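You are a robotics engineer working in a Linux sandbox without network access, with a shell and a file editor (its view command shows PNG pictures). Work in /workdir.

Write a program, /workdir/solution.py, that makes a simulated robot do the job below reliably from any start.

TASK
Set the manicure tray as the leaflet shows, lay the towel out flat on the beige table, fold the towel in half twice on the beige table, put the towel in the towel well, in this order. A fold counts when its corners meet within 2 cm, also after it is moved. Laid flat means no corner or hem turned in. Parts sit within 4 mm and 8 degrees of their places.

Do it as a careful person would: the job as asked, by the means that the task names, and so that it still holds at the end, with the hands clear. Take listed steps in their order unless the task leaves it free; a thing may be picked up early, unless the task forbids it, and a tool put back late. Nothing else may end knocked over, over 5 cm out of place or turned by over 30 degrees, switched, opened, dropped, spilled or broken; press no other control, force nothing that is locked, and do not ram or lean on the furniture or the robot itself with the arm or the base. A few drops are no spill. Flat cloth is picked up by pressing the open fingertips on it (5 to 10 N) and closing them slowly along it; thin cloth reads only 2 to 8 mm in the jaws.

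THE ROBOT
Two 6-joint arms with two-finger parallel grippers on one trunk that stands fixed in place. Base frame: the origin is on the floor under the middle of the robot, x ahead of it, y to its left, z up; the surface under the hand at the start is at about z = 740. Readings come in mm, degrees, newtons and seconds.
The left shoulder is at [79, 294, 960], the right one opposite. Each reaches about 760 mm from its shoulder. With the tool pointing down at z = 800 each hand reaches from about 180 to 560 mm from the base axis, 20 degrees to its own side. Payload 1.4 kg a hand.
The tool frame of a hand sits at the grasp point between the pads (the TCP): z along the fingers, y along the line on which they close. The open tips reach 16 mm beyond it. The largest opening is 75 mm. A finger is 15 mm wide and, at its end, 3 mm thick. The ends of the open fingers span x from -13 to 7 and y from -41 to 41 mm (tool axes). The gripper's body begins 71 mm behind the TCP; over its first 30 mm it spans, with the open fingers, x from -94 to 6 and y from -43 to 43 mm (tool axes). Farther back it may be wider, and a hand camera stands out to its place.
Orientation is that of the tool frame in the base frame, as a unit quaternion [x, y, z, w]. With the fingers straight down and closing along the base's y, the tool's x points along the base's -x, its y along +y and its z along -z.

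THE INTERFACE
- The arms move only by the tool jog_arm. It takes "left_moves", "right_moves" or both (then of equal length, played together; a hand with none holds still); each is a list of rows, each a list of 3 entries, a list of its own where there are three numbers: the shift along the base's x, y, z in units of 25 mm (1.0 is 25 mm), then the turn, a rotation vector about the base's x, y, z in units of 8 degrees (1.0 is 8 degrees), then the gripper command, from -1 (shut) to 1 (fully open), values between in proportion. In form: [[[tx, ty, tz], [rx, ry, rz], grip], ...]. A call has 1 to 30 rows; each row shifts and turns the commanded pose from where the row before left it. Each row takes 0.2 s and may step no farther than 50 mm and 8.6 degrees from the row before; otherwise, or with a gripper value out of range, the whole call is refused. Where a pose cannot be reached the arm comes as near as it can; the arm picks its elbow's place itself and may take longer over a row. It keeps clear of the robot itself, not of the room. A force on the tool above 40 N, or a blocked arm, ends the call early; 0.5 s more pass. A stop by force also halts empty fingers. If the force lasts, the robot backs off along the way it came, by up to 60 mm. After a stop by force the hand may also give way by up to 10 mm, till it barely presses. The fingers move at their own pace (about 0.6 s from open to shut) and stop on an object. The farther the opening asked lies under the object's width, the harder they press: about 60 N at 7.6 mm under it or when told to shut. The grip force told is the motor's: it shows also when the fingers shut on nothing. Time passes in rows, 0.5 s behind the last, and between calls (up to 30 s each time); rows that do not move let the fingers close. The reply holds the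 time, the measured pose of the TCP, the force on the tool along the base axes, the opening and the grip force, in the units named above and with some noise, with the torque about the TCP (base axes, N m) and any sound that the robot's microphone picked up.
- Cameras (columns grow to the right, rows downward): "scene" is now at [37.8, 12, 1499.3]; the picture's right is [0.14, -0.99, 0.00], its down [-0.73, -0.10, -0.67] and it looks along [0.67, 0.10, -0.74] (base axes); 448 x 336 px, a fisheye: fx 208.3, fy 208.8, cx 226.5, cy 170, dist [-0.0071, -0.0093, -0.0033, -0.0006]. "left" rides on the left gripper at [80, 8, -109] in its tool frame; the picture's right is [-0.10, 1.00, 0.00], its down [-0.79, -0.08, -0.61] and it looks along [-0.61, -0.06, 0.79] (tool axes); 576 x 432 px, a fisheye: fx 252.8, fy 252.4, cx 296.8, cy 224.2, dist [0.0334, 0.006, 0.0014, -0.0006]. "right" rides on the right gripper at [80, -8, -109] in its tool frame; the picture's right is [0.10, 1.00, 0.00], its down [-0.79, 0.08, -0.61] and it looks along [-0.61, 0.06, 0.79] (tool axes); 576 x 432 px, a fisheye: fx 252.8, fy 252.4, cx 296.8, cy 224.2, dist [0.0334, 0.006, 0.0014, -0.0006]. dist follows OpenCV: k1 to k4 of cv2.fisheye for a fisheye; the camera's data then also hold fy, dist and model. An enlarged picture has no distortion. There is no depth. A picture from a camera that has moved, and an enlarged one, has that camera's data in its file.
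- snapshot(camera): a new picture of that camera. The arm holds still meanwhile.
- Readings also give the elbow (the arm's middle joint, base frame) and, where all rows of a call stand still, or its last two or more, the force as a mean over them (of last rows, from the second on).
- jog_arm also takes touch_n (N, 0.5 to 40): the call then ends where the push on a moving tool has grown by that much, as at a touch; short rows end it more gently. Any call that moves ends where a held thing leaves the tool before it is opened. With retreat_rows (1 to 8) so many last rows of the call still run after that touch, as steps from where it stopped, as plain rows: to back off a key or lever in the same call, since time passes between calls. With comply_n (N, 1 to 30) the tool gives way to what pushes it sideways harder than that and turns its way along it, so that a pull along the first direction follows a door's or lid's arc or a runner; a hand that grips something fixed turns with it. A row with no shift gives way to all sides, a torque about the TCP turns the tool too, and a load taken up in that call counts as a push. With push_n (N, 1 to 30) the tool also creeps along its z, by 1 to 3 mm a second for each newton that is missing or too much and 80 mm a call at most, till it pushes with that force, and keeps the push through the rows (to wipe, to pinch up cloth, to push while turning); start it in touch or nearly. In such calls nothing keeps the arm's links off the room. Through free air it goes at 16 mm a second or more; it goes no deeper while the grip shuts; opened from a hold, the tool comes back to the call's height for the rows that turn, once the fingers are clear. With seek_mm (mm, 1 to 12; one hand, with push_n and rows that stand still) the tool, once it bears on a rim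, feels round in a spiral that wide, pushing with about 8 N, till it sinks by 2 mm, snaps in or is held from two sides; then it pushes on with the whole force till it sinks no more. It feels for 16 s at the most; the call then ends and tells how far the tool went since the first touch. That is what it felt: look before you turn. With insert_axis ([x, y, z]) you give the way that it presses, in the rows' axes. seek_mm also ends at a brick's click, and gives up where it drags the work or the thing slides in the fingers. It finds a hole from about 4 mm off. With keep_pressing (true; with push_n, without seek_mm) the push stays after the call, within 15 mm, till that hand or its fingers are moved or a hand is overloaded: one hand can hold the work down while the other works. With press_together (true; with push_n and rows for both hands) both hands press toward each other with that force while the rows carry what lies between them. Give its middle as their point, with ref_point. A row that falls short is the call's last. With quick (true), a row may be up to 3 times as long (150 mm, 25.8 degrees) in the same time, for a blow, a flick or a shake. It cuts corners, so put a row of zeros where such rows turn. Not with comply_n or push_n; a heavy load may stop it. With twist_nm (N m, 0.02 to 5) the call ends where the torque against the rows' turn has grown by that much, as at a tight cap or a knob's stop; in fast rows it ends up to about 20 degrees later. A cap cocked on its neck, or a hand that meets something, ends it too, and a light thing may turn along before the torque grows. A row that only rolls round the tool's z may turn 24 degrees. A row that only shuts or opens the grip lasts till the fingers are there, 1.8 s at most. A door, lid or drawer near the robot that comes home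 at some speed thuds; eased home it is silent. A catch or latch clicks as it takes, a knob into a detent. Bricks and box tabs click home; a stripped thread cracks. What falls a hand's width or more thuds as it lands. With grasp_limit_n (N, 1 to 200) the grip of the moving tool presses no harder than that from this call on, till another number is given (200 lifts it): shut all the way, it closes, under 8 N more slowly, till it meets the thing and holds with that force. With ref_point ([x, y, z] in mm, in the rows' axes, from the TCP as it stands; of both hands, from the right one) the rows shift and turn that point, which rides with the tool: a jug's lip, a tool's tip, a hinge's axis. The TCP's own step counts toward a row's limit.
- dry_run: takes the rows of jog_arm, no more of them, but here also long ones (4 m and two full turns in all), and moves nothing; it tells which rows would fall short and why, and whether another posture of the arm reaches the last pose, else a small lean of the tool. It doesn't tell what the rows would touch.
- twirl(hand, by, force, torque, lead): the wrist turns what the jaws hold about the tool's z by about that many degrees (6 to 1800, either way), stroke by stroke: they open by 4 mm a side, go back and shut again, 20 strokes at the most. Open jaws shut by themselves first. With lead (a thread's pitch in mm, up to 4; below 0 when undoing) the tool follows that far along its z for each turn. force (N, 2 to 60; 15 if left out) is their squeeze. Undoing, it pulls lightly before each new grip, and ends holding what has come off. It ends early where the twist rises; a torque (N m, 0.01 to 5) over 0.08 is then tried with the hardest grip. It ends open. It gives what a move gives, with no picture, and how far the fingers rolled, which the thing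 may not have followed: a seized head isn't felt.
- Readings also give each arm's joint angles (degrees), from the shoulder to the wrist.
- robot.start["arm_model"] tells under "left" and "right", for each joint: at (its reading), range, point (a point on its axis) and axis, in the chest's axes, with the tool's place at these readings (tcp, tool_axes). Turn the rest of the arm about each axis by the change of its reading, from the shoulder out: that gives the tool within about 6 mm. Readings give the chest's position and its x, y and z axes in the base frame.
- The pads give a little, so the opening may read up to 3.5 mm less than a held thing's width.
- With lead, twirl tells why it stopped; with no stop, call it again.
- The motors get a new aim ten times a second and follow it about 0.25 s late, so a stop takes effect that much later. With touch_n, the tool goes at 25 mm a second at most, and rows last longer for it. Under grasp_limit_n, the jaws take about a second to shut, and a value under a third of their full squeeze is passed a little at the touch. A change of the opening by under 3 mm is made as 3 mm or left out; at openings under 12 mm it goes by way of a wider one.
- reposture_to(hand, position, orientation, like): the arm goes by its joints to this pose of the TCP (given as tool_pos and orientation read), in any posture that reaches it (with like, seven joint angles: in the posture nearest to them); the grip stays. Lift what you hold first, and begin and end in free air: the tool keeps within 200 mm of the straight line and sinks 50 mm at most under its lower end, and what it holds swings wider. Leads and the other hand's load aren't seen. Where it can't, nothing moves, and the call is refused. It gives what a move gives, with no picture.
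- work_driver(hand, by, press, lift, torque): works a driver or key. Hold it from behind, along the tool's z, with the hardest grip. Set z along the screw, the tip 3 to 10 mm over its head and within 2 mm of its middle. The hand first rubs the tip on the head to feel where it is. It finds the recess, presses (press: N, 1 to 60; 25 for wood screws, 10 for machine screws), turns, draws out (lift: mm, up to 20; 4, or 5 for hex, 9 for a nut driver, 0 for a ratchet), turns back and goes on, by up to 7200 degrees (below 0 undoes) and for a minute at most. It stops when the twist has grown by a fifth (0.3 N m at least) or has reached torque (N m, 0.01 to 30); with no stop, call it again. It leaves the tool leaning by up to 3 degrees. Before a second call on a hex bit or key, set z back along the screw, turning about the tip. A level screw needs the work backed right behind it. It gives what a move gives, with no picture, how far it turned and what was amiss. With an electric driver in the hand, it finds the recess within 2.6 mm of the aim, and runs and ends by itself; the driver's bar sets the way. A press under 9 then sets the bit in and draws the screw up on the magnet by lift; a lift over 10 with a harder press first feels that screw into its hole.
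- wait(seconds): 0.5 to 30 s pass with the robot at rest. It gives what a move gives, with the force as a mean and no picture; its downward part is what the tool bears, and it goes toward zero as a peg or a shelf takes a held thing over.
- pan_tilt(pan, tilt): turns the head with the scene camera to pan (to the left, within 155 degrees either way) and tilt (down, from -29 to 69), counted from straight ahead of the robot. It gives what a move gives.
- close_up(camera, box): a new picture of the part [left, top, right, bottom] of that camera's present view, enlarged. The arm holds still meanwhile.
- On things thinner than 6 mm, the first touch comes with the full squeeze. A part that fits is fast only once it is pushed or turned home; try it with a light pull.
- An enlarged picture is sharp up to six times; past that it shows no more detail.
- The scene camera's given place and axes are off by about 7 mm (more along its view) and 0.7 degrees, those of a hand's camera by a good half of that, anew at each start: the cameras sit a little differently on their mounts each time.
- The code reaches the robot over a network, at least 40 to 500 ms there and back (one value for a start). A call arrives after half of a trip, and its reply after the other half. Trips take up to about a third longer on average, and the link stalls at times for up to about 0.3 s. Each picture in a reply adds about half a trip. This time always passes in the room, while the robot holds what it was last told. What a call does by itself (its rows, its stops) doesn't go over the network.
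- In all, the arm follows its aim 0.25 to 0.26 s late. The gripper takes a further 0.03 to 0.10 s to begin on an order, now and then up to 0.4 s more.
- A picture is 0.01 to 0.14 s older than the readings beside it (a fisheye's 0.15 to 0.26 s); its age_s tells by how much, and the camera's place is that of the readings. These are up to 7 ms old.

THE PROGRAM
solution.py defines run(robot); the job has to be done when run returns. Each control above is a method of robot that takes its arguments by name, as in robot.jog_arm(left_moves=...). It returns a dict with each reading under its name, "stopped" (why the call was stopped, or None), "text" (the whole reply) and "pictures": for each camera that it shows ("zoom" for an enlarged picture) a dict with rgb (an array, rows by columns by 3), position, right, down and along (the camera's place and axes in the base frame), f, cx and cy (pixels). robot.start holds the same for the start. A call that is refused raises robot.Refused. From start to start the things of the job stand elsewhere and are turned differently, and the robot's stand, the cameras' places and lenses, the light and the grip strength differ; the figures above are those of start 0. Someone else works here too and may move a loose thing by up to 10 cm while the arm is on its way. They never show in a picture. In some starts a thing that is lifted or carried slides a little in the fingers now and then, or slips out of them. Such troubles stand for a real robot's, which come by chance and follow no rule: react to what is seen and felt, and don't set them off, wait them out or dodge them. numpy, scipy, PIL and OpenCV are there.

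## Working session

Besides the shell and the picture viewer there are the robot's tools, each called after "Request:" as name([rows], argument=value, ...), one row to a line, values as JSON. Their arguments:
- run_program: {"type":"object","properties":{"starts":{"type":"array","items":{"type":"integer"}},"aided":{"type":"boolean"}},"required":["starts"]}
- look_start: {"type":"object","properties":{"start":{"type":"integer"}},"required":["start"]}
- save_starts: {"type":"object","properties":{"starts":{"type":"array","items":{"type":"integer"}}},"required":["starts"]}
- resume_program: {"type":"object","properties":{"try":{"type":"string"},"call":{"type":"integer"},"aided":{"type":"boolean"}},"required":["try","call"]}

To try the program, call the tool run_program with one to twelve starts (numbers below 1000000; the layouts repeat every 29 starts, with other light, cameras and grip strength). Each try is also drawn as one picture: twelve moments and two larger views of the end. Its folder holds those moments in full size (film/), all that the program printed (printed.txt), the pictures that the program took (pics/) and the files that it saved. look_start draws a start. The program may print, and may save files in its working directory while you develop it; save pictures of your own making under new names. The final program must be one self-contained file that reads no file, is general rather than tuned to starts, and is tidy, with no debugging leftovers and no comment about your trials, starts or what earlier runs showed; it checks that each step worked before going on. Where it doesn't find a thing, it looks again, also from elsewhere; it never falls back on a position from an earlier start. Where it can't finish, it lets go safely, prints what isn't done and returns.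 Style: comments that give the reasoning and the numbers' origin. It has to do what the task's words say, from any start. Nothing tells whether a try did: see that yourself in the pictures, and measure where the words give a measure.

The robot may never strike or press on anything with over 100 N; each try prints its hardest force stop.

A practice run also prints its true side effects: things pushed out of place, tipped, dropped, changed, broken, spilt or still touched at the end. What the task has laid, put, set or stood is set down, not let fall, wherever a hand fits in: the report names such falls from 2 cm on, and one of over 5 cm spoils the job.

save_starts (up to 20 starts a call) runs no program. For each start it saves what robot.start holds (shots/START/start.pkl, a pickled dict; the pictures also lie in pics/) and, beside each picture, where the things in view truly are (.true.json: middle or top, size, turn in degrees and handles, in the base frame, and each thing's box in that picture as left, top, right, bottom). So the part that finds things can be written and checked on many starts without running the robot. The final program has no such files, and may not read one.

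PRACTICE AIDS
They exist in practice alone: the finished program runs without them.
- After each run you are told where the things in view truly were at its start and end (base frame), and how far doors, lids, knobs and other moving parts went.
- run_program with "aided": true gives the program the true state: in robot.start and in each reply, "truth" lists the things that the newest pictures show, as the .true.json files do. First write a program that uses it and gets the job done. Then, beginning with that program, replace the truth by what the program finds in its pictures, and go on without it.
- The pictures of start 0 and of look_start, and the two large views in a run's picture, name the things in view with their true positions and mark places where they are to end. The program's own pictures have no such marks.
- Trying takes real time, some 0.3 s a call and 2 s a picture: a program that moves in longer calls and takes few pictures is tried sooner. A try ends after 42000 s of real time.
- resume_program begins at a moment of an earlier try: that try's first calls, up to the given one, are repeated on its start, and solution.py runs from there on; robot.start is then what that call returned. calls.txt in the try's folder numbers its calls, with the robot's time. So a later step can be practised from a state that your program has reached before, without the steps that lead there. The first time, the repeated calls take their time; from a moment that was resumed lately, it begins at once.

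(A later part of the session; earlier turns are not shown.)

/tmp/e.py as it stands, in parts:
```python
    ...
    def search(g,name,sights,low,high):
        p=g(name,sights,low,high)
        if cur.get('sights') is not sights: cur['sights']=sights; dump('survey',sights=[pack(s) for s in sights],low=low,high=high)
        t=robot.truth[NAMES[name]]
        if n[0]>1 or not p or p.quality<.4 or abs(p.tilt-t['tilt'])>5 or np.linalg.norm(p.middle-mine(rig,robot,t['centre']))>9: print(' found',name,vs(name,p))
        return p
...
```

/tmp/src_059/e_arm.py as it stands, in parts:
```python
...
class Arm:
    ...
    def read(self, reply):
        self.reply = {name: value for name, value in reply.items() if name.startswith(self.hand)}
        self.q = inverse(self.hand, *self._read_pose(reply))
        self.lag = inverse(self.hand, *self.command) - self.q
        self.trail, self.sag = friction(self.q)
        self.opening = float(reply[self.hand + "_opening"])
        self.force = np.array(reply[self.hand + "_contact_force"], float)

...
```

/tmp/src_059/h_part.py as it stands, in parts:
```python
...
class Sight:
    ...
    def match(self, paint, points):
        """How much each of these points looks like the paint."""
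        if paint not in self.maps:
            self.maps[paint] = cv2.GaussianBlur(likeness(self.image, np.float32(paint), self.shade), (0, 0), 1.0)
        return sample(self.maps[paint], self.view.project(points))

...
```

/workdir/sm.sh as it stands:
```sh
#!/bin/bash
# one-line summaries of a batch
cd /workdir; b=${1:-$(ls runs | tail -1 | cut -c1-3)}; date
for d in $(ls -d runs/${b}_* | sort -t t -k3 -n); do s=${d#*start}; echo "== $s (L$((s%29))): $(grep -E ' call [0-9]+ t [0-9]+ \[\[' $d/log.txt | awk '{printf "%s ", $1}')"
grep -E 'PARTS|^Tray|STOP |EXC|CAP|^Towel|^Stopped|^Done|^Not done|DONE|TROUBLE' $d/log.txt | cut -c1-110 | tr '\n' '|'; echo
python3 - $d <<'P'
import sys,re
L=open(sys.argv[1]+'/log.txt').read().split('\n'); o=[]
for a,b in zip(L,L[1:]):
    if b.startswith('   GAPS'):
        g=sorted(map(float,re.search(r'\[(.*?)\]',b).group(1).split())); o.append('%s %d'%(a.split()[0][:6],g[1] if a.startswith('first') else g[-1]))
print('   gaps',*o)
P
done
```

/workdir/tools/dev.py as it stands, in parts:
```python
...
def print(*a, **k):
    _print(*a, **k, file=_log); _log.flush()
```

Request:
run_program(starts=[118,119,120,121,123,125,127,128,130,137,141,143], aided=true)

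```text
start 118: the program ran to its end; ended at 1213 s after 825 calls; force stops 0; side effects: none; picture: runs/060_start118/film.png
truly, at the start (base frame, mm): manicure tray middle [395.0, -58.0, 752.0], turned -5.0 degrees; hand lotion bottle middle [490.0, -350.0, 797.0], turned 58.0 degrees; cleanser bottle middle [382.0, -529.0, 782.0], turned 90.0 degrees; shine block middle [285.0, -410.0, 790.0], turned -176.0 degrees; salon file middle [466.0, -303.0, 805.0], turned -89.0 degrees; soaking cup middle [197.0, -516.0, 761.0], turned 81.0 degrees; cuticle cream jar middle [536.0, -460.0, 762.0], turned -140.0 degrees; dappen pot middle [444.0, -489.0, 758.0], turned -60.0 degrees; cuticle pusher middle [319.0, -385.0, 806.0], turned -89.0 degrees; towel middle [360.0, 171.0, 764.0], its own corners [[473.0, 206.0, 745.0], [372.0, 177.0, 743.0], [197.0, 188.0, 755.0], [425.0, 215.0, 757.0]], 28% lying open; beige table top [577.0, -490.0, 740.0], turned -90.0 degrees; towel well top [390.0, -120.0, 746.0], turned -5.0 degrees; manicure board middle [354.0, -344.0, 754.0], turned -89.0 degrees
truly, at the end (base frame, mm): manicure tray middle [397.0, -87.0, 752.0], turned -5.0 degrees; hand lotion bottle middle [325.0, 43.0, 795.0], turned 69.0 degrees; cleanser bottle middle [388.0, 37.0, 788.0], turned 131.0 degrees; shine block middle [446.0, 32.0, 788.0], turned -95.0 degrees; salon file middle [496.0, 29.0, 801.0], turned 175.0 degrees; soaking cup middle [326.0, -20.0, 767.0], turned 17.0 degrees; cuticle cream jar middle [392.0, -26.0, 768.0], turned 6.0 degrees; dappen pot middle [448.0, -30.0, 764.0], turned -153.0 degrees; cuticle pusher middle [496.0, -34.0, 802.0], turned -63.0 degrees; towel middle [387.0, -164.0, 759.0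], its own corners [[332.0, -80.0, 754.0], [323.0, -80.0, 765.0], [326.0, -95.0, 771.0], [326.0, -89.0, 749.0]], 27% lying open; beige table top [577.0, -490.0, 740.0], turned -90.0 degrees; towel well top [392.0, -148.0, 746.0], turned -5.0 degrees

start 119: the program ran to its end; ended at 1892 s after 1117 calls; force stops 0; side effects: none; picture: runs/060_start119/film.png
truly, at the start (base frame, mm): manicure tray middle [488.0, -43.0, 752.0], turned -84.0 degrees; hand lotion bottle middle [423.0, -278.0, 797.0], turned 151.0 degrees; cleanser bottle middle [356.0, -348.0, 790.0], turned -85.0 degrees; shine block middle [517.0, -322.0, 790.0], turned -95.0 degrees; salon file middle [573.0, -265.0, 805.0], turned -90.0 degrees; soaking cup middle [524.0, -560.0, 761.0], turned -2.0 degrees; cuticle cream jar middle [588.0, -424.0, 762.0], turned 129.0 degrees; dappen pot middle [270.0, -370.0, 754.0], turned 82.0 degrees; cuticle pusher middle [425.0, -345.0, 806.0], turned -90.0 degrees; towel middle [472.0, 150.0, 766.0], its own corners [[540.0, 233.0, 743.0], [466.0, 158.0, 743.0], [331.0, 70.0, 764.0], [493.0, 233.0, 763.0]], 26% lying open; beige table top [677.0, -440.0, 740.0], turned -90.0 degrees; towel well top [427.0, -49.0, 746.0], turned -84.0 degrees; manicure board middle [460.0, -305.0, 754.0], turned -90.0 degrees
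truly, at the end (base frame, mm): manicure tray middle [488.0, -43.0, 752.0], turned -84.0 degrees; hand lotion bottle middle [601.0, 50.0, 795.0], turned -131.0 degrees; cleanser bottle middle [607.0, -14.0, 788.0], turned -66.0 degrees; shine block middle [613.0, -68.0, 788.0], turned -84.0 degrees; salon file middle [619.0, -121.0, 801.0], turned -84.0 degrees; soaking cup middle [539.0, 38.0, 767.0], turned 31.0 degrees; cuticle cream jar middle [547.0, -28.0, 768.0], turned 178.0 degrees; dappen pot middle [553.0, -83.0, 764.0], turned -81.0 degrees; cuticle pusher middle [558.0, -131.0, 802.0], turned -56.0 degrees; towel middle [433.0, -49.0, 758.0], its own corners [[374.0, -127.0, 754.0], [375.0, -139.0, 761.0], [390.0, -131.0, 770.0], [383.0, -133.0, 749.0]], 28% lying open; beige table top [677.0, -440.0, 740.0], turned -90.0 degrees; towel well top [427.0, -50.0, 746.0], turned -84.0 degrees

start 120: the program ran to its end; ended at 1889 s after 1127 calls; force stops 0; side effects: none; picture: runs/060_start120/film.png
truly, at the start (base frame, mm): manicure tray middle [420.0, 2.0, 752.0], turned 10.0 degrees; hand lotion bottle middle [451.0, -221.0, 797.0], turned -139.0 degrees; cleanser bottle middle [594.0, -242.0, 782.0], turned 164.0 degrees; shine block middle [661.0, -406.0, 782.0], turned 22.0 degrees; salon file middle [523.0, -215.0, 805.0], turned -90.0 degrees; soaking cup middle [275.0, -407.0, 761.0], turned 89.0 degrees; cuticle cream jar middle [233.0, -214.0, 762.0], turned 139.0 degrees; dappen pot middle [445.0, -460.0, 758.0], turned -32.0 degrees; cuticle pusher middle [375.0, -295.0, 806.0], turned -90.0 degrees; towel middle [439.0, 218.0, 766.0], its own corners [[526.0, 285.0, 743.0], [445.0, 223.0, 743.0],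 [290.0, 164.0, 743.0], [474.0, 290.0, 749.0]], 25% lying open; beige table top [627.0, -390.0, 740.0], turned -90.0 degrees; towel well top [431.0, -59.0, 746.0], turned 10.0 degrees; manicure board middle [410.0, -255.0, 754.0], turned -90.0 degrees
truly, at the end (base frame, mm): manicure tray middle [420.0, 2.0, 752.0], turned 10.0 degrees; hand lotion bottle middle [318.0, 107.0, 795.0], turned -54.0 degrees; cleanser bottle middle [381.0, 119.0, 788.0], turned -171.0 degrees; shine block middle [437.0, 129.0, 788.0], turned 99.0 degrees; salon file middle [487.0, 142.0, 801.0], turned 10.0 degrees; soaking cup middle [335.0, 47.0, 767.0], turned -96.0 degrees; cuticle cream jar middle [399.0, 60.0, 768.0], turned 149.0 degrees; dappen pot middle [455.0, 69.0, 764.0], turned 22.0 degrees; cuticle pusher middle [503.0, 78.0, 802.0], turned -35.0 degrees; towel middle [479.0, 315.0, 744.0], its own corners [[651.0, 432.0, 743.0], [583.0, 225.0, 744.0], [308.0, 198.0, 743.0], [316.0, 451.0, 743.0]], 98% lying open; beige table top [627.0, -390.0, 740.0], turned -90.0 degrees; towel well top [431.0, -59.0, 746.0], turned 10.0 degrees

start 121: the program ran to its end; ended at 1045 s after 746 calls; force stops 0; side effects: none; picture: runs/060_start121/film.png
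truly, at the start (base frame, mm): manicure tray middle [424.0, -66.0, 752.0], turned 158.0 degrees; hand lotion bottle middle [599.0, -324.0, 789.0], turned -165.0 degrees; cleanser bottle middle [351.0, -320.0, 790.0], turned 54.0 degrees; shine block middle [454.0, -308.0, 790.0], turned 57.0 degrees; salon file middle [505.0, -312.0, 805.0], turned -90.0 degrees; soaking cup middle [295.0, -590.0, 761.0], turned 169.0 degrees; cuticle cream jar middle [403.0, -465.0, 760.0], turned 0.0 degrees; dappen pot middle [583.0, -477.0, 758.0], turned -157.0 degrees; cuticle pusher middle [357.0, -392.0, 806.0], turned -90.0 degrees; towel middle [467.0, 153.0, 764.0], its own corners [[565.0, 207.0, 745.0], [471.0, 163.0, 743.0], [314.0, 137.0, 744.0], [520.0, 223.0, 757.0]], 25% lying open; beige table top [627.0, -490.0, 740.0], turned -90.0 degrees; towel well top [447.0, -9.0, 746.0], turned 158.0 degrees; manicure board middle [392.0, -352.0, 754.0], turned -90.0 degrees
truly, at the end (base frame, mm): manicure tray middle [428.0, -95.0, 752.0], turned 154.0 degrees; hand lotion bottle middle [448.0, -240.0, 795.0], turned -101.0 degrees; cleanser bottle middle [391.0, -213.0, 788.0], turned 103.0 degrees; shine block middle [340.0, -187.0, 788.0], turned 64.0 degrees; salon file middle [294.0, -165.0, 801.0], turned -26.0 degrees; soaking cup middle [471.0, -182.0, 767.0], turned -22.0 degrees; cuticle cream jar middle [411.0, -152.0, 768.0], turned 97.0 degrees; dappen pot middle [361.0, -128.0, 764.0], turned 100.0 degrees; cuticle pusher middle [317.0, -107.0, 802.0], turned 18.0 degrees; towel middle [456.0, -41.0, 758.0], its own corners [[411.0, 47.0, 755.0], [415.0, 51.0, 765.0], [401.0, 33.0, 770.0], [410.0, 47.0, 749.0]], 27% lying open; beige table top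 [627.0, -490.0, 740.0], turned -90.0 degrees; towel well top [456.0, -39.0, 746.0], turned 154.0 degrees

start 123: the program ran to its end; ended at 1303 s after 850 calls; force stops 0; side effects: none; picture: runs/060_start123/film.png
truly, at the start (base frame, mm): manicure tray middle [424.0, 35.0, 752.0], turned -157.0 degrees; hand lotion bottle middle [531.0, -418.0, 789.0], turned 126.0 degrees; cleanser bottle middle [388.0, -378.0, 755.0], turned 1.0 degrees; shine block middle [341.0, -256.0, 790.0], turned 56.0 degrees; salon file middle [523.0, -215.0, 805.0], turned -90.0 degrees; soaking cup middle [272.0, -341.0, 766.0], turned -170.0 degrees; cuticle cream jar middle [461.0, -367.0, 762.0], turned -144.0 degrees; dappen pot middle [293.0, -261.0, 766.0], turned -168.0 degrees; cuticle pusher middle [375.0, -295.0, 806.0], turned -90.0 degrees; towel middle [515.0, 238.0, 768.0], its own corners [[599.0, 310.0, 744.0], [519.0, 248.0, 743.0], [372.0, 165.0, 763.0], [547.0, 315.0, 751.0]], 23% lying open; beige table top [627.0, -390.0, 740.0], turned -90.0 degrees; towel well top [400.0, 92.0, 746.0], turned -157.0 degrees; manicure board middle [410.0, -255.0, 754.0], turned -90.0 degrees
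truly, at the end (base frame, mm): manicure tray middle [425.0, 12.0, 752.0], turned -152.0 degrees; hand lotion bottle middle [555.0, -56.0, 795.0], turned -145.0 degrees; cleanser bottle middle [498.0, -86.0, 788.0], turned 46.0 degrees; shine block middle [449.0, -113.0, 788.0], turned 118.0 degrees; salon file middle [404.0, -139.0, 801.0], turned -152.0 degrees; soaking cup middle [520.0, -5.0, 767.0], turned -123.0 degrees; cuticle cream jar middle [462.0, -36.0, 768.0], turned -176.0 degrees; dappen pot middle [413.0, -63.0, 764.0], turned -95.0 degrees; cuticle pusher middle [371.0, -85.0, 802.0], turned -3.0 degrees; towel middle [398.0, 70.0, 758.0], its own corners [[300.0, 74.0, 749.0], [300.0, 74.0, 766.0], [296.0, 75.0, 760.0], [299.0, 90.0, 753.0]], 27% lying open; beige table top [627.0, -390.0, 740.0], turned -90.0 degrees; towel well top [396.0, 67.0, 746.0], turned -152.0 degrees

start 125: the program ran to its end; ended at 1316 s after 1008 calls; force stops 0; side effects: none; picture: runs/060_start125/film.png
truly, at the start (base frame, mm): manicure tray middle [417.0, -14.0, 752.0], turned -173.0 degrees; hand lotion bottle middle [395.0, -294.0, 797.0], turned 99.0 degrees; cleanser bottle middle [347.0, -363.0, 790.0], turned -162.0 degrees; shine block middle [520.0, -284.0, 790.0], turned 177.0 degrees; salon file middle [595.0, -286.0, 805.0], turned -90.0 degrees; soaking cup middle [456.0, -415.0, 765.0], turned 100.0 degrees; cuticle cream jar middle [285.0, -341.0, 762.0], turned 178.0 degrees; dappen pot middle [636.0, -136.0, 758.0], turned -130.0 degrees; cuticle pusher middle [447.0, -365.0, 806.0], turned -90.0 degrees; towel middle [457.0, 222.0, 764.0], its own corners [[539.0, 299.0, 744.0], [466.0, 230.0, 743.0],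 [315.0, 148.0, 749.0], [477.0, 308.0, 747.0]], 26% lying open; beige table top [677.0, -440.0, 740.0], turned -90.0 degrees; towel well top [409.0, 47.0, 746.0], turned -173.0 degrees; manicure board middle [482.0, -325.0, 754.0], turned -90.0 degrees
truly, at the end (base frame, mm): manicure tray middle [421.0, -46.0, 752.0], turned -168.0 degrees; hand lotion bottle middle [526.0, -148.0, 795.0], turned 94.0 degrees; cleanser bottle middle [464.0, -161.0, 788.0], turned -106.0 degrees; shine block middle [409.0, -173.0, 788.0], turned -167.0 degrees; salon file middle [359.0, -185.0, 801.0], turned 12.0 degrees; soaking cup middle [508.0, -88.0, 767.0], turned -35.0 degrees; cuticle cream jar middle [444.0, -103.0, 768.0], turned -96.0 degrees; dappen pot middle [388.0, -114.0, 764.0], turned -34.0 degrees; cuticle pusher middle [342.0, -124.0, 802.0], turned 11.0 degrees; towel middle [412.0, 13.0, 758.0], its own corners [[329.0, 66.0, 754.0], [317.0, 59.0, 760.0], [323.0, 43.0, 767.0], [325.0, 55.0, 749.0]], 27% lying open; beige table top [677.0, -440.0, 740.0], turned -90.0 degrees; towel well top [408.0, 15.0, 746.0], turned -168.0 degrees

start 127: the program ran to its end; ended at 1065 s after 741 calls; force stops 0; side effects: none; picture: runs/060_start127/film.png
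truly, at the start (base frame, mm): manicure tray middle [427.0, 31.0, 752.0], turned 169.0 degrees; hand lotion bottle middle [463.0, -464.0, 789.0], turned 178.0 degrees; cleanser bottle middle [624.0, -253.0, 782.0], turned -70.0 degrees; shine block middle [366.0, -492.0, 782.0], turned -173.0 degrees; salon file middle [523.0, -215.0, 805.0], turned -90.0 degrees; soaking cup middle [609.0, -359.0, 761.0], turned -146.0 degrees; cuticle cream jar middle [390.0, -396.0, 762.0], turned 166.0 degrees; dappen pot middle [291.0, -265.0, 766.0], turned -54.0 degrees; cuticle pusher middle [375.0, -295.0, 806.0], turned -90.0 degrees; towel middle [410.0, 258.0, 764.0], its own corners [[506.0, 312.0, 744.0], [418.0, 260.0, 743.0], [259.0, 213.0, 747.0], [461.0, 342.0, 747.0]], 29% lying open; beige table top [627.0, -390.0, 740.0], turned -90.0 degrees; towel well top [439.0, 92.0, 746.0], turned 169.0 degrees; manicure board middle [410.0, -255.0, 754.0], turned -90.0 degrees
truly, at the end (base frame, mm): manicure tray middle [420.0, -17.0, 752.0], turned 171.0 degrees; hand lotion bottle middle [483.0, -150.0, 795.0], turned -53.0 degrees; cleanser bottle middle [419.0, -141.0, 788.0], turned -75.0 degrees; shine block middle [363.0, -132.0, 788.0], turned 172.0 degrees; salon file middle [312.0, -124.0, 801.0], turned 171.0 degrees; soaking cup middle [486.0, -87.0, 767.0], turned -167.0 degrees; cuticle cream jar middle [421.0, -78.0, 768.0], turned 38.0 degrees; dappen pot middle [366.0, -69.0, 764.0], turned 27.0 degrees; cuticle pusher middle [318.0, -61.0, 802.0], turned -24.0 degrees; towel middle [430.0, 42.0, 758.0], its own corners [[366.0, 116.0, 754.0], [357.0, 113.0, 764.0], [359.0, 103.0, 771.0], [358.0, 106.0, 749.0]], 27% lying open; beige table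 top [627.0, -390.0, 740.0], turned -90.0 degrees; towel well top [430.0, 44.0, 746.0], turned 171.0 degrees

start 128: the program ran to its end; ended at 1179 s after 754 calls; force stops 0; side effects: none; picture: runs/060_start128/film.png
truly, at the start (base frame, mm): manicure tray middle [358.0, -25.0, 752.0], turned -49.0 degrees; hand lotion bottle middle [441.0, -368.0, 797.0], turned -141.0 degrees; cleanser bottle middle [263.0, -489.0, 782.0], turned -69.0 degrees; shine block middle [486.0, -509.0, 782.0], turned 91.0 degrees; salon file middle [473.0, -265.0, 805.0], turned -90.0 degrees; soaking cup middle [255.0, -272.0, 769.0], turned 70.0 degrees; cuticle cream jar middle [293.0, -423.0, 762.0], turned -64.0 degrees; dappen pot middle [537.0, -410.0, 758.0], turned -161.0 degrees; cuticle pusher middle [325.0, -345.0, 806.0], turned -90.0 degrees; towel middle [441.0, 224.0, 764.0], its own corners [[523.0, 302.0, 744.0], [449.0, 236.0, 743.0], [291.0, 167.0, 749.0], [479.0, 302.0, 768.0]], 26% lying open; beige table top [577.0, -440.0, 740.0], turned -90.0 degrees; towel well top [312.0, -66.0, 746.0], turned -49.0 degrees; manicure board middle [360.0, -305.0, 754.0], turned -90.0 degrees
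truly, at the end (base frame, mm): manicure tray middle [359.0, -31.0, 752.0], turned -48.0 degrees; hand lotion bottle middle [394.0, 112.0, 795.0], turned -24.0 degrees; cleanser bottle middle [437.0, 64.0, 788.0], turned 127.0 degrees; shine block middle [475.0, 23.0, 788.0], turned 133.0 degrees; salon file middle [509.0, -15.0, 801.0], turned -48.0 degrees; soaking cup middle [352.0, 65.0, 767.0], turned 38.0 degrees; cuticle cream jar middle [397.0, 16.0, 768.0], turned -7.0 degrees; dappen pot middle [435.0, -24.0, 764.0], turned 30.0 degrees; cuticle pusher middle [467.0, -60.0, 802.0], turned -109.0 degrees; towel middle [309.0, -74.0, 758.0], its own corners [[295.0, 23.0, 755.0], [297.0, 33.0, 760.0], [284.0, 17.0, 768.0], [293.0, 23.0, 749.0]], 28% lying open; beige table top [577.0, -440.0, 740.0], turned -90.0 degrees; towel well top [314.0, -73.0, 746.0], turned -48.0 degrees

start 130: the program ran to its end; ended at 1634 s after 1008 calls; force stops 0; side effects: none; picture: runs/060_start130/film.png
truly, at the start (base frame, mm): manicure tray middle [397.0, 20.0, 752.0], turned -97.0 degrees; hand lotion bottle middle [462.0, -459.0, 789.0], turned -94.0 degrees; cleanser bottle middle [281.0, -412.0, 782.0], turned 128.0 degrees; shine block middle [503.0, -338.0, 790.0], turned -150.0 degrees; salon file middle [479.0, -264.0, 805.0], turned -92.0 degrees; soaking cup middle [283.0, -486.0, 761.0], turned 106.0 degrees; cuticle cream jar middle [368.0, -427.0, 762.0], turned -46.0 degrees; dappen pot middle [430.0, -283.0, 766.0], turned 24.0 degrees; cuticle pusher middle [329.0, -339.0, 806.0], turned -92.0 degrees; towel middle [345.0, 233.0, 763.0], its own corners [[426.0, 312.0, 744.0], [352.0, 245.0, 743.0], [194.0, 164.0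, 749.0], [371.0, 313.0, 747.0]], 27% lying open; beige table top [577.0, -440.0, 740.0], turned -90.0 degrees; towel well top [336.0, 28.0, 746.0], turned -97.0 degrees; manicure board middle [365.0, -300.0, 754.0], turned -92.0 degrees
truly, at the end (base frame, mm): manicure tray middle [396.0, -5.0, 752.0], turned -93.0 degrees; hand lotion bottle middle [523.0, 69.0, 795.0], turned -50.0 degrees; cleanser bottle middle [519.0, 5.0, 788.0], turned -119.0 degrees; shine block middle [517.0, -50.0, 788.0], turned -93.0 degrees; salon file middle [514.0, -103.0, 801.0], turned -93.0 degrees; soaking cup middle [460.0, 66.0, 767.0], turned -168.0 degrees; cuticle cream jar middle [456.0, 1.0, 768.0], turned -3.0 degrees; dappen pot middle [453.0, -55.0, 764.0], turned 128.0 degrees; cuticle pusher middle [450.0, -103.0, 802.0], turned -3.0 degrees; towel middle [341.0, -5.0, 758.0], its own corners [[270.0, -74.0, 754.0], [273.0, -88.0, 759.0], [286.0, -80.0, 771.0], [281.0, -80.0, 749.0]], 28% lying open; beige table top [577.0, -440.0, 740.0], turned -90.0 degrees; towel well top [334.0, -2.0, 746.0], turned -93.0 degrees

start 137: the program ran to its end; ended at 1251 s after 844 calls; force stops 0; side effects: none; picture: runs/060_start137/film.png
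truly, at the start (base frame, mm): manicure tray middle [425.0, 66.0, 752.0], turned 172.0 degrees; hand lotion bottle middle [600.0, -325.0, 789.0], turned 86.0 degrees; cleanser bottle middle [436.0, -225.0, 790.0], turned 47.0 degrees; shine block middle [485.0, -198.0, 790.0], turned 84.0 degrees; salon file middle [518.0, -210.0, 805.0], turned -90.0 degrees; soaking cup middle [272.0, -392.0, 761.0], turned 17.0 degrees; cuticle cream jar middle [524.0, -438.0, 762.0], turned 9.0 degrees; dappen pot middle [311.0, -295.0, 766.0], turned -130.0 degrees; cuticle pusher middle [370.0, -290.0, 806.0], turned -90.0 degrees; towel middle [467.0, 304.0, 763.0], its own corners [[572.0, 350.0, 745.0], [477.0, 313.0, 743.0], [305.0, 295.0, 750.0], [524.0, 372.0, 749.0]], 28% lying open; beige table top [627.0, -390.0, 740.0], turned -90.0 degrees; towel well top [434.0, 128.0, 746.0], turned 172.0 degrees; manicure board middle [405.0, -250.0, 754.0], turned -90.0 degrees
truly, at the end (base frame, mm): manicure tray middle [419.0, 35.0, 752.0], turned 173.0 degrees; hand lotion bottle middle [486.0, -96.0, 795.0], turned 110.0 degrees; cleanser bottle middle [422.0, -88.0, 788.0], turned 26.0 degrees; shine block middle [367.0, -81.0, 788.0], turned 83.0 degrees; salon file middle [315.0, -76.0, 801.0], turned 173.0 degrees; soaking cup middle [486.0, -33.0, 767.0], turned 162.0 degrees; cuticle cream jar middle [422.0, -26.0, 768.0], turned 48.0 degrees; dappen pot middle [366.0, -19.0, 764.0], turned 119.0 degrees; cuticle pusher middle [318.0, -13.0, 802.0], turned -21.0 degrees; towel middle [423.0, 97.0, 759.0], its own corners [[340.0, 35.0, 752.0], [338.0, 56.0, 754.0], [338.0, 58.0, 749.0], [335.0, 50.0, 765.0]], 28% lying open; beige table top [627.0, -390.0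, 740.0], turned -90.0 degrees; towel well top [426.0, 97.0, 746.0], turned 173.0 degrees

start 141: the program ran to its end; ended at 1479 s after 787 calls; force stops 0; side effects: none; picture: runs/060_start141/film.png
truly, at the start (base frame, mm): manicure tray middle [508.0, -11.0, 752.0], turned -1.0 degrees; hand lotion bottle middle [351.0, -536.0, 789.0], turned 96.0 degrees; cleanser bottle middle [530.0, -276.0, 790.0], turned 28.0 degrees; shine block middle [528.0, -445.0, 752.0], turned 0.0 degrees; salon file middle [573.0, -265.0, 805.0], turned -90.0 degrees; soaking cup middle [312.0, -437.0, 761.0], turned -35.0 degrees; cuticle cream jar middle [379.0, -240.0, 770.0], turned 88.0 degrees; dappen pot middle [612.0, -430.0, 758.0], turned -22.0 degrees; cuticle pusher middle [425.0, -345.0, 806.0], turned -90.0 degrees; towel middle [518.0, 248.0, 763.0], its own corners [[614.0, 309.0, 744.0], [527.0, 257.0, 743.0], [357.0, 207.0, 747.0], [568.0, 321.0, 763.0]], 29% lying open; beige table top [677.0, -440.0, 740.0], turned -90.0 degrees; towel well top [507.0, -73.0, 746.0], turned -1.0 degrees; manicure board middle [460.0, -305.0, 754.0], turned -90.0 degrees
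truly, at the end (base frame, mm): manicure tray middle [511.0, -37.0, 752.0], turned -1.0 degrees; hand lotion bottle middle [432.0, 87.0, 795.0], turned -98.0 degrees; cleanser bottle middle [495.0, 85.0, 788.0], turned 113.0 degrees; shine block middle [551.0, 84.0, 788.0], turned 87.0 degrees; salon file middle [604.0, 86.0, 801.0], turned -1.0 degrees; soaking cup middle [435.0, 24.0, 767.0], turned 127.0 degrees; cuticle cream jar middle [502.0, 23.0, 768.0], turned 161.0 degrees; dappen pot middle [558.0, 22.0, 764.0], turned 5.0 degrees; cuticle pusher middle [606.0, 21.0, 802.0], turned -17.0 degrees; towel middle [502.0, -114.0, 760.0], its own corners [[447.0, -34.0, 755.0], [430.0, -39.0, 758.0], [443.0, -45.0, 783.0], [442.0, -47.0, 749.0]], 27% lying open; beige table top [677.0, -440.0, 740.0], turned -90.0 degrees; towel well top [510.0, -99.0, 746.0], turned -1.0 degrees

start 143: the program ran to its end; ended at 1518 s after 990 calls; force stops 0; side effects: none; picture: runs/060_start143/film.png
truly, at the start (base frame, mm): manicure tray middle [474.0, 87.0, 752.0], turned 167.0 degrees; hand lotion bottle middle [510.0, -317.0, 789.0], turned -122.0 degrees; cleanser bottle middle [662.0, -239.0, 773.0], turned 134.0 degrees; shine block middle [542.0, -227.0, 790.0], turned -79.0 degrees; salon file middle [573.0, -165.0, 805.0], turned -90.0 degrees; soaking cup middle [495.0, -163.0, 769.0], turned 79.0 degrees; cuticle cream jar middle [469.0, -470.0, 762.0], turned -138.0 degrees; dappen pot middle [322.0, -364.0, 758.0], turned -81.0 degrees; cuticle pusher middle [425.0, -245.0, 806.0], turned -90.0 degrees; towel middle [535.0, 285.0, 766.0], its own corners [[618.0, 357.0, 744.0], [541.0, 293.0, 743.0], [395.0, 209.0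, 754.0], [563.0, 351.0, 743.0]], 26% lying open; beige table top [677.0, -340.0, 740.0], turned -90.0 degrees; towel well top [488.0, 148.0, 746.0], turned 167.0 degrees; manicure board middle [460.0, -205.0, 754.0], turned -90.0 degrees
truly, at the end (base frame, mm): manicure tray middle [471.0, 63.0, 752.0], turned 167.0 degrees; hand lotion bottle middle [523.0, -74.0, 795.0], turned -89.0 degrees; cleanser bottle middle [460.0, -60.0, 788.0], turned 170.0 degrees; shine block middle [405.0, -46.0, 788.0], turned -13.0 degrees; salon file middle [355.0, -34.0, 801.0], turned -13.0 degrees; soaking cup middle [530.0, -12.0, 767.0], turned 37.0 degrees; cuticle cream jar middle [466.0, 2.0, 768.0], turned -75.0 degrees; dappen pot middle [412.0, 15.0, 764.0], turned 136.0 degrees; cuticle pusher middle [365.0, 27.0, 802.0], turned -42.0 degrees; towel middle [487.0, 122.0, 757.0], its own corners [[424.0, 201.0, 755.0], [422.0, 200.0, 760.0], [420.0, 184.0, 771.0], [418.0, 193.0, 749.0]], 27% lying open; beige table top [677.0, -340.0, 740.0], turned -90.0 degrees; towel well top [485.0, 123.0, 746.0], turned 167.0 degrees
```

```bash
cd /workdir; ./sm.sh
```

```text
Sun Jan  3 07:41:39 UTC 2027
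== 118 (L2): None turn_over lay_flat first_fold second_fold put_in_well 
PARTS t 815 OK|Done.|PARTS t 1212 OK|
   gaps first_ 12 second 21 put_in 16
== 119 (L3): None turn_over lay_flat first_fold second_fold put_in_well 
Tray: the block cannot be set down as it is held|Tray: the file does not go down into its place|PARTS t 1507 OK|Done.|PARTS t 1889 OK|
   gaps first_ 15 second 16 put_in 17
== 120 (L4): None turn_over turn_over lay_flat first_fold draw_out draw_corner lay_across lay_across lay_across draw_corner turn_over lay_flat smooth 
Tray: the file cannot be set down as it is held|Tray: the file cannot be set down as it is held|PARTS t 957 OK|Towel: the towel has been moved|CAP|PARTS t 1886 [('file', [-0.0, 4.0, 0.0], 5)]|
   gaps first_ 23
== 121 (L5): None turn_over lay_flat first_fold second_fold put_in_well 
PARTS t 701 OK|Done.|PARTS t 1044 OK|
   gaps first_ 7 second 19 put_in 23
== 123 (L7): None shift lay_flat lay_flat smooth first_fold second_fold put_in_well 
PARTS t 876 OK|Done.|PARTS t 1301 OK|
   gaps first_ 16 second 12 put_in 16
== 125 (L9): None turn_over lay_flat first_fold second_fold put_in_well 
Tray: the pot cannot be set down as it is held|Tray: the pot cannot be set down as it is held|PARTS t 932 OK|Done.|PARTS t 1315 OK|
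   gaps first_ 15 second 16 put_in 24
== 127 (L11): None turn_over lay_flat first_fold second_fold put_in_well 
PARTS t 719 OK|Done.|PARTS t 1063 OK|
   gaps first_ 17 second 12 put_in 15
== 128 (L12): None turn_over lay_flat first_fold second_fold put_in_well 
PARTS t 812 OK|Done.|PARTS t 1177 OK|
   gaps first_ 4 second 20 put_in 21
== 130 (L14): None turn_over lay_flat first_fold second_fold put_in_well 
  STOP the arm stopped: stopped in row 7 (right hand): the held thing left the tool; the commanded pose is now|Tray: the arm stopped: stopped in row 7 (right hand): the held thing left the tool; the commanded pose is now |  STOP the arm stopped: stopped in row 7 (right hand): the held thing left the tool; the commanded pose is now|Tray: the arm stopped: stopped in row 7 (right hand): the held thing left the tool; the commanded pose is now |PARTS t 1236 OK|Done.|PARTS t 1631 OK|
   gaps first_ 18 second 14 put_in 17
== 137 (L21): None turn_over lay_flat first_fold second_fold put_in_well 
PARTS t 833 OK|Done.|PARTS t 1249 OK|
   gaps first_ 5 second 22 put_in 23
== 141 (L25): None turn_over lay_flat first_fold second_fold put_in_well 
PARTS t 1008 [('block', [-0.0, -0.0, -0.0], 180)]|Done.|PARTS t 1476 [('block', [-0.0, -0.0, -0.0], 180)]|
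   gaps first_ 22 second 18 put_in 18
== 143 (L27): None shift lay_flat lay_flat turn_over lay_flat smooth smooth first_fold second_fold put_in_well 
PARTS t 904 OK|Done.|PARTS t 1517 OK|
   gaps first_ 9 second 15 put_in 17
```

```bash
cd /workdir; cat > tools/gaps.py <<'E'
# layer offsets: fold 1 (along, outward=toward stay side) of the stay and moved top corners; fold 2 and well relative to the bottom stay corner
import sys,re,glob,numpy as np
np.set_printoptions(precision=0,suppress=True)
for d in sorted(sum((glob.glob('/workdir/runs/%s_*'%b) for b in sys.argv[1:]),[]),key=lambda d:(d.split('/')[-1][:3],int(d.split('start')[1].split('_')[0]))):
    L=open(d+'/log.txt').read().split('\n'); side=None; out=[]; roles=None
    for l in L:
        if l.startswith('site'): side=int(re.search(r'fold (-?1)',l).group(1))
        m=re.match(r'(first_fold|second_fold|put_in_well) call \d+ t \d+ (\[\[.*?\]\]).*rect \[ *(\d+)\. +(\d+)\.\]',l)
        if not m or side is None: continue
        c=np.array(eval(m.group(2)),float); rect=m.group(3)+'x'+m.group(4)
        if m.group(1)=='first_fold':
            o=np.argsort(c[:,1]); R,Lf=o[:2],o[2:]
            pair=lambda k: (k[0],k[1]) if c[k[0],2]<c[k[1],2] or (c[k[0],2]==c[k[1],2] and None) else (k[1],k[0])
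            bl,tl=pair(Lf); br=[k for k in R if (k-bl)%2][0]; tr=[k for k in R if k!=br][0]
            left=c[bl,:2]-c[br,:2]; left/=np.linalg.norm(left); ah=np.array([left[1],-left[0]]); A=np.c_[ah,-side*left]
            roles=(br,tr,tl,bl) if side>0 else (bl,tl,tr,br)
            bs,ts,tm,bm=roles; out.append('F1 %s Ts%s Tm%s'%(rect,((c[ts]-c[bs])[:2]@A).round().astype(int).tolist(),((c[tm]-c[bm])[:2]@A).round().astype(int).tolist())); last=c
        elif roles:
            bs,ts,tm,bm=roles
            if m.group(1)=='put_in_well':
                # turn with the packet: from the corners to the middle
                mid=None
                for l2 in L:
                    pass
                import pickle
                t=pickle.load(open(sorted(glob.glob(d+'/t[0-9][0-9].pkl'))[-1],'rb')); import cv2
                mid,sz,turn=cv2.minAreaRect(t[2].astype(np.float32)); u=np.array([np.cos(np.radians(turn)),np.sin(np.radians(turn))]); v=np.array([-u[1],u[0]])
                if sz[0]<sz[1]: u,v=v,u
                r=np.array(mid)-c[:,:2].mean(0); A=np.c_[u*np.sign(r@u),-v*np.sign(r@v)]
            rel=((c-c[bs])[:,:2]@A).round().astype(int); g=max(np.linalg.norm(a[:2]-b[:2]) for a in c for b in c)
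            out.append('%s %s Ts%s Tm%s Bm%s z%d =%d'%('F2' if m.group(1)[0]=='s' else 'W',rect,rel[ts].tolist(),rel[tm].tolist(),rel[bm].tolist(),c[bm,2]-c[bs,2],g))
    print(d.split('start')[1],'%+d'%(side or 0),' | '.join(out).replace(', ',','))
E
python tools/gaps.py 059 060
```

```text
88 +1 F1 173x273 Ts[7,6] Tm[-5,14] | F2 183x142 Ts[3,8] Tm[4,13] Bm[6,-1] z23 =13 | W 142x170 Ts[2,12] Tm[0,14] Bm[-3,-2] z20 =16
93 -1 F1 178x287 Ts[9,17] Tm[-14,27]
95 -1 F1 178x274 Ts[-1,7] Tm[-13,14] | F2 187x137 Ts[-4,7] Tm[1,4] Bm[19,-2] z21 =24 | W 139x170 Ts[-2,10] Tm[-1,6] Bm[15,0] z18 =20
97 -1 F1 174x277 Ts[5,12] Tm[-7,17] | F2 177x136 Ts[2,12] Tm[-3,2] Bm[7,-1] z22 =13 | W 141x178 Ts[4,16] Tm[-11,3] Bm[-1,-4] z21 =20
100 -1 F1 175x274 Ts[-3,10] Tm[-9,14] | F2 181x145 Ts[-4,10] Tm[1,9] Bm[9,-3] z24 =18 | W 183x140 Ts[2,14] Tm[3,11] Bm[8,-3] z22 =17
102 -1 F1 175x274 Ts[-3,10] Tm[-9,20]
104 -1 F1 177x275 Ts[-5,8] Tm[-14,18] | F2 191x138 Ts[-7,9] Tm[4,3] Bm[22,-5] z21 =31 | W 139x177 Ts[-3,10] Tm[4,1] Bm[22,-6] z20 =29
105 -1 F1 162x278 Ts[-20,10] Tm[-26,16] | F2 173x151 Ts[-19,8] Tm[-21,8] Bm[-13,-20] z59 =29 | W 144x161 Ts[6,28] Tm[-6,24] Bm[0,-4] z66 =32
107 +1 F1 173x272 Ts[0,10] Tm[-4,14] | F2 179x139 Ts[-2,10] Tm[-8,8] Bm[2,-1] z23 =13 | W 139x173 Ts[2,13] Tm[-4,8] Bm[-4,-5] z23 =18
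109 -1 F1 176x283 Ts[5,17] Tm[-12,23] | F2 186x138 Ts[2,18] Tm[5,12] Bm[24,8] z23 =25 | W 137x171 Ts[4,16] Tm[6,11] Bm[24,9] z22 =25
110 +1 F1 176x274 Ts[5,15] Tm[-6,22] | F2 177x147 Ts[4,15] Tm[0,5] Bm[-3,-11] z21 =26 | W 149x173 Ts[8,19] Tm[7,8] Bm[-2,-18] z20 =37
111 +1 F1 176x270 Ts[-3,10] Tm[-10,12] | F2 190x137 Ts[-5,10] Tm[3,13] Bm[11,2] z20 =17 | W 139x171 Ts[-1,13] Tm[-1,12] Bm[2,-1] z18 =14
118 -1 F1 175x274 Ts[4,8] Tm[-4,11] | F2 185x147 Ts[4,9] Tm[4,9] Bm[15,-10] z29 =21 | W 179x137 Ts[4,10] Tm[-5,8] Bm[1,-6] z22 =16
119 -1 F1 174x274 Ts[3,9] Tm[-7,14] | F2 180x145 Ts[1,8] Tm[-3,6] Bm[1,-8] z22 =16 | W 141x174 Ts[7,9] Tm[-5,9] Bm[1,-7] z21 =17
120 -1 F1 179x282 Ts[0,10] Tm[-16,17]
121 -1 F1 174x269 Ts[1,2] Tm[1,7] | F2 183x143 Ts[1,2] Tm[1,4] Bm[-2,-15] z23 =19 | W 178x140 Ts[1,0] Tm[3,6] Bm[-2,-17] z21 =22
123 -1 F1 174x281 Ts[8,10] Tm[-4,15] | F2 180x142 Ts[6,10] Tm[-4,3] Bm[1,2] z17 =12 | W 177x137 Ts[7,14] Tm[-3,3] Bm[0,0] z17 =16
125 -1 F1 173x272 Ts[-2,9] Tm[-3,15] | F2 176x145 Ts[0,8] Tm[-2,6] Bm[0,-8] z22 =16 | W 172x137 Ts[7,10] Tm[-6,5] Bm[-4,-11] z18 =24
127 -1 F1 174x275 Ts[2,11] Tm[-8,15] | F2 179x144 Ts[2,11] Tm[1,10] Bm[9,1] z23 =12 | W 177x139 Ts[6,11] Tm[-3,7] Bm[1,-3] z22 =14
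128 -1 F1 175x270 Ts[-1,3] Tm[1,4] | F2 182x147 Ts[-1,1] Tm[-1,14] Bm[-2,-6] z22 =20 | W 171x138 Ts[1,1] Tm[-4,10] Bm[-2,-11] z19 =20
130 -1 F1 175x275 Ts[3,9] Tm[-8,16] | F2 181x146 Ts[2,9] Tm[0,9] Bm[7,-3] z23 =13 | W 141x174 Ts[6,11] Tm[-8,8] Bm[1,-5] z22 =16
137 +1 F1 173x269 Ts[-1,-2] Tm[-2,5] | F2 182x146 Ts[-2,-2] Tm[-1,20] Bm[-1,5] z21 =22 | W 181x143 Ts[0,2] Tm[4,23] Bm[-2,8] z16 =23
141 -1 F1 176x281 Ts[7,12] Tm[-11,19] | F2 185x144 Ts[4,13] Tm[1,7] Bm[16,1] z21 =17 | W 180x141 Ts[2,14] Tm[-14,7] Bm[1,2] z34 =17
143 -1 F1 174x278 Ts[4,5] Tm[-4,8] | F2 178x145 Ts[0,5] Tm[-4,3] Bm[-1,-10] z23 =15 | W 184x139 Ts[5,9] Tm[3,7] Bm[3,-9] z22 =17
```

```bash
cd /workdir; grep -l "slide" runs/*/log.txt | head; grep -h " slide" -A2 runs/04*/log.txt runs/03*/log.txt 2>/dev/null | cut -c1-190 | head -24; cat > tools/comp.py <<'E'
import sys,re,glob,numpy as np
np.set_printoptions(precision=0,suppress=True)
I=lambda a: str(np.round(a).astype(int).tolist()).replace(', ',',')
for d in sorted(sum((glob.glob('/workdir/runs/%s_*'%b) for b in sys.argv[1:]),[]),key=lambda d:(d.split('/')[-1][:3],int(d.split('start')[1]))):
    L=open(d+'/log.txt').read().split('\n'); flat=None; pin={}; let=None
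    for l in L:
        if l.startswith('site'): side=int(re.search(r'fold (-?1)',l).group(1))
        m=re.match(r' pinch (\w+) \[ *([\d.-]+) +([\d.-]+) *\].*yaw (-?\d+) tilt (\d+) -> ([\d.]+)',l)
        if m: pin[m.group(1)]=(np.array([float(m.group(2)),float(m.group(3))]),int(m.group(4)),int(m.group(5)),m.group(6))
        m=re.match(r"  let (\[.*?'\]) (\[\[.*?\]\]) (\[\[.*\]\])",l)
        if m: let=(m.group(1),np.array(eval(m.group(2)),float),np.array(eval(m.group(3)),float))
        m=re.match(r'(\w+) call \d+ t \d+ (\[\[.*?\]\])',l)
        if not m: continue
        c=np.array(eval(m.group(2)),float)
        if m.group(1)=='first_fold' and len(let[1])==2:
            k={h:np.linalg.norm(flat[:,:2]-pin[h][0],axis=1).argmin() for h in ('right','left')}
            def fr(a,b): v=(b-a)[:2]; v=v/np.linalg.norm(v); return np.c_[[v[1],-v[0]],v]
            A0=fr(flat[k['right']],flat[k['left']]); b={h:[j for j in range(4) if j not in k.values() and (j-k[h])%2][0] for h in k}
            A=fr(c[b['right']],c[b['left']]); s=''
            for i,h in enumerate(('right','left')):
                s+=' | %s y%d t%d %s pin%s cor%s hold%s land%s'%(h[0],pin[h][1],pin[h][2],pin[h][3],I((pin[h][0]-flat[k[h],:2])@A0),I((let[1][i]-let[2][k[h],:2])@A),I((let[1][i]-c[b[h],:2])@A),I((let[1][i]-c[k[h],:2])@A))
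            print(d.split('start')[1],'%+d'%side,s)
        flat=c
E
python tools/comp.py 059 060
```

```text
runs/045_start11/log.txt
runs/045_start19/log.txt
 slide [425.7 241.8] [ 0. 10.] 2 z 15.1 [ 0.3 -0.2  3.9] [[1.1, 4.2, -1.1], [1.5, 9.3, -1.5], [1.5, 9.6, -1.5], [1.2, 9.8, -1.3]]
fold slid call 132 t 323 [[391, 224, 760], [386, 216, 748], [384, 224, 743], [394, 238, 766]] open 0.28 top 780.0 sides [15  9 29 15] area 255 rect [189. 147.]
   GAPS [ 9.  7. 15.  8. 24. 18.] [[7, 1], [3, -8], [0, 0], [8, 16]] [760 748 743 766]
 slide [426.7 250.1] [  0. -10.] 2 z 14.8 [-0.5  1.2  4.7] [[-0.8, -3.2, 0.6], [-1.3, -8.5, 0.8], [-1.4, -10.1, 0.7]]
fold slid call 144 t 348 [[391, 214, 759], [386, 206, 748], [383, 214, 743], [392, 228, 765]] open 0.28 top 779.0 sides [14  9 27 15] area 256 rect [189. 146.]
   GAPS [ 9.  8. 14.  9. 23. 17.] [[8, 1], [4, -8], [0, 0], [8, 15]] [759 748 743 765]
 slide [425.2 242.1] [10.  0.] 2 z 15.3 [ 1.2 -0.3  3. ] [[1.2, 0.1, -0.6], [8.3, -0.5, -0.5], [10.3, -0.2, -0.2]]
fold slid call 158 t 374 [[399, 214, 759], [394, 205, 747], [392, 213, 743], [400, 228, 765]] open 0.28 top 779.0 sides [15  9 28 15] area 255 rect [189. 146.]
   GAPS [10.  7. 14.  8. 24. 17.] [[7, 2], [3, -8], [0, 0], [7, 16]] [759 747 743 765]
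 slide [433.4 241.2] [ 0. 10.] 4 z 13.9 [ 0.2 -0.6  4.4] [[0.6, 2.6, -0.8], [0.5, 8.3, -0.8], [0.5, 10.4, -0.9]]
fold slid call 171 t 401 [[396, 225, 758], [391, 217, 747], [389, 225, 743], [397, 239, 765]] open 0.28 top 778.0 sides [14  9 27 15] area 256 rect [189. 147.]
   GAPS [ 9.  7. 14.  8. 23. 17.] [[7, 1], [3, -8], [0, 0], [6, 15]] [758 747 743 765]
--
 slide [304.  255.8] [-10.   0.] 2 z 7.5 [ 0.1 -2.   6.1] [[-1.0, 0.7, -0.4], [-3.5, -0.1, -0.5], [-10.2, 0.5, 0.1]]
fold slid call 115 t 307 [[256, 374, 747], [273, 122, 750], [271, 132, 743], [267, 389, 744]] open 0.53 top 761.0 sides [252  12 257  18] area 445 rect [177. 268.]
   GAPS [253. 242.  19.  10. 267. 257.] [[-5, 242], [2, -10], [0, 0], [7, 257]] [747 750 743 744]
 slide [295.3 255.9] [10.  0.] 2 z 7.8 [-0.4  1.1  4.8] [[0.8, 0.0, -0.1], [7.4, -0.2, -0.4], [10.2, 0.1, -0.3]]
fold slid call 129 t 335 [[257, 372, 746], [273, 123, 750], [271, 133, 743], [267, 387, 744]] open 0.52 top 761.0 sides [249  12 254  18] area 441 rect [177. 267.]
   GAPS [250. 239.  18.  10. 264. 254.] [[-1, 239], [1, -10], [0, 0], [9, 254]] [746 750 743 744]
 slide [297.9 255.4] [ 0. 10.] 2 z 7.4 [-0.1 -0.9  5.8] [[1.0, 3.0, -0.5], [2.0, 9.5, -0.4], [1.9, 9.7, -0.6], [1.6, 11.0, -0.3]]
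fold slid call 144 t 367 [[260, 378, 746], [270, 132, 750], [269, 142, 743], [272, 393, 744]] open 0.51 top 761.0 sides [246  12 251  19] area 442 rect [177. 267.]
   GAPS [246. 236.  19.  10. 261. 251.] [[0, 236], [1, -10], [0, 0], [13, 251]] [746 750 743 744]
 slide [299.2 261. ] [  0. -10.] 4 z 6.6 [-0.6 -3.2  7.2] [[-0.0, -1.5, 0.2], [-0.3, -7.2, 0.7], [-0.4, -9.3, 0.7]]
fold slid call 158 t 398 [[258, 374, 747], [273, 128, 750], [271, 138, 743], [269, 389, 744]] open 0.51 top 761.0 sides [246  12 251  18] area 443 rect [177. 267.]
88 +1  | r y88 t10 4.3 pin[41,15] cor[-1,9] hold[47,4] land[40,10] | l y-90 t10 4.1 pin[40,-13] cor[-1,-10] hold[27,-22] land[33,-8]
93 -1  | r y79 t30 4.9 pin[41,9] cor[-5,5] hold[27,22] land[42,-4] | l y-75 t0 4.1 pin[39,-18] cor[8,-22] hold[36,-7] land[27,-24]
95 -1  | r y83 t20 7.2 pin[42,12] cor[1,11] hold[33,21] land[46,6] | l y-90 t0 7.2 pin[43,-14] cor[-1,-14] hold[46,-6] land[47,-13]
97 -1  | r y85 t20 6.1 pin[43,15] cor[0,7] hold[34,21] land[41,4] | l y-81 t0 4.2 pin[45,-13] cor[5,-15] hold[38,0] land[33,-12]
100 -1  | r y77 t20 4.1 pin[40,7] cor[-1,12] hold[32,21] land[40,7] | l y-93 t0 3.9 pin[40,-16] cor[-1,-15] hold[32,-5] land[35,-15]
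102 -1  | r y-266 t20 4.3 pin[40,16] cor[-2,4] hold[32,21] land[41,1] | l y-70 t0 6.8 pin[38,-8] cor[1,-19] hold[31,-6] land[34,-16]
104 -1  | r y80 t30 3.7 pin[43,15] cor[0,9] hold[34,22] land[47,4] | l y-88 t0 4.1 pin[43,-15] cor[10,-19] hold[42,-6] land[47,-15]
105 -1  | r y88 t20 4.0 pin[43,15] cor[1,8] hold[15,20] land[41,4] | l y-90 t0 4.2 pin[44,-13] cor[2,-13] hold[19,-4] land[38,-14]
107 +1  | r y86 t10 6.4 pin[42,12] cor[-1,10] hold[39,2] land[39,12] | l y-90 t10 5.8 pin[41,-15] cor[3,-13] hold[29,-23] land[33,-9]
109 -1  | r y90 t20 3.9 pin[42,11] cor[1,-2] hold[33,19] land[46,-4] | l y-84 t0 4.0 pin[43,-14] cor[6,-19] hold[37,-1] land[32,-18]
110 +1  | r y78 t10 4.0 pin[41,17] cor[6,16] hold[47,4] land[42,19] | l y-100 t10 4.0 pin[43,-11] cor[0,-4] hold[33,-23] land[39,-1]
111 +1  | r y85 t20 4.0 pin[43,14] cor[1,9] hold[37,1] land[40,11] | l y-84 t10 5.9 pin[42,-16] cor[11,-17] hold[30,-24] land[41,-12]
118 -1  | r y85 t30 6.1 pin[43,13] cor[4,10] hold[38,18] land[41,6] | l y89 t30 3.9 pin[44,-14] cor[4,-15] hold[40,-7] land[35,-14]
119 -1  | r y84 t30 4.1 pin[41,13] cor[-2,8] hold[34,17] land[40,3] | l y-83 t10 4.1 pin[41,-14] cor[1,-17] hold[37,-6] land[33,-15]
120 -1  | r y-269 t30 6.8 pin[40,12] cor[-1,4] hold[39,20] land[55,3] | l y89 t30 4.0 pin[41,-12] cor[3,-16] hold[38,-9] land[37,-19]
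121 -1  | r y83 t30 6.7 pin[40,11] cor[3,10] hold[36,15] land[34,8] | l y89 t30 4.1 pin[42,-16] cor[1,-16] hold[38,-11] land[37,-13]
123 -1  | r y81 t38 5.9 pin[42,11] cor[4,10] hold[39,20] land[42,5] | l y73 t38 3.8 pin[45,-16] cor[6,-8] hold[47,-4] land[39,-14]
125 -1  | r y83 t38 3.9 pin[43,13] cor[1,10] hold[39,21] land[42,6] | l y-83 t20 4.2 pin[44,-14] cor[7,-20] hold[39,-8] land[40,-17]
127 -1  | r y79 t38 6.7 pin[43,14] cor[2,10] hold[39,19] land[46,4] | l y81 t30 6.1 pin[43,-14] cor[6,-14] hold[39,-4] land[37,-15]
128 -1  | r y79 t30 7.1 pin[42,13] cor[7,13] hold[36,19] land[35,15] | l y86 t30 3.7 pin[45,-13] cor[4,-16] hold[38,-8] land[39,-11]
130 -1  | r y82 t30 3.8 pin[41,11] cor[1,9] hold[37,19] land[45,3] | l y86 t30 3.8 pin[40,-16] cor[-1,-16] hold[35,-8] land[32,-16]
137 +1  | r y83 t44 5.1 pin[44,11] cor[3,6] hold[45,6] land[46,4] | l y-268 t30 3.9 pin[47,-14] cor[13,-19] hold[43,-21] land[46,-16]
141 -1  | r y78 t30 3.6 pin[43,13] cor[2,6] hold[40,18] land[51,-1] | l y89 t30 4.0 pin[43,-14] cor[5,-18] hold[40,-6] land[33,-17]
143 -1  | r y84 t44 5.4 pin[41,14] cor[2,10] hold[37,22] land[41,14] | l y76 t30 3.6 pin[40,-15] cor[1,-11] hold[37,-9] land[33,-14]
```

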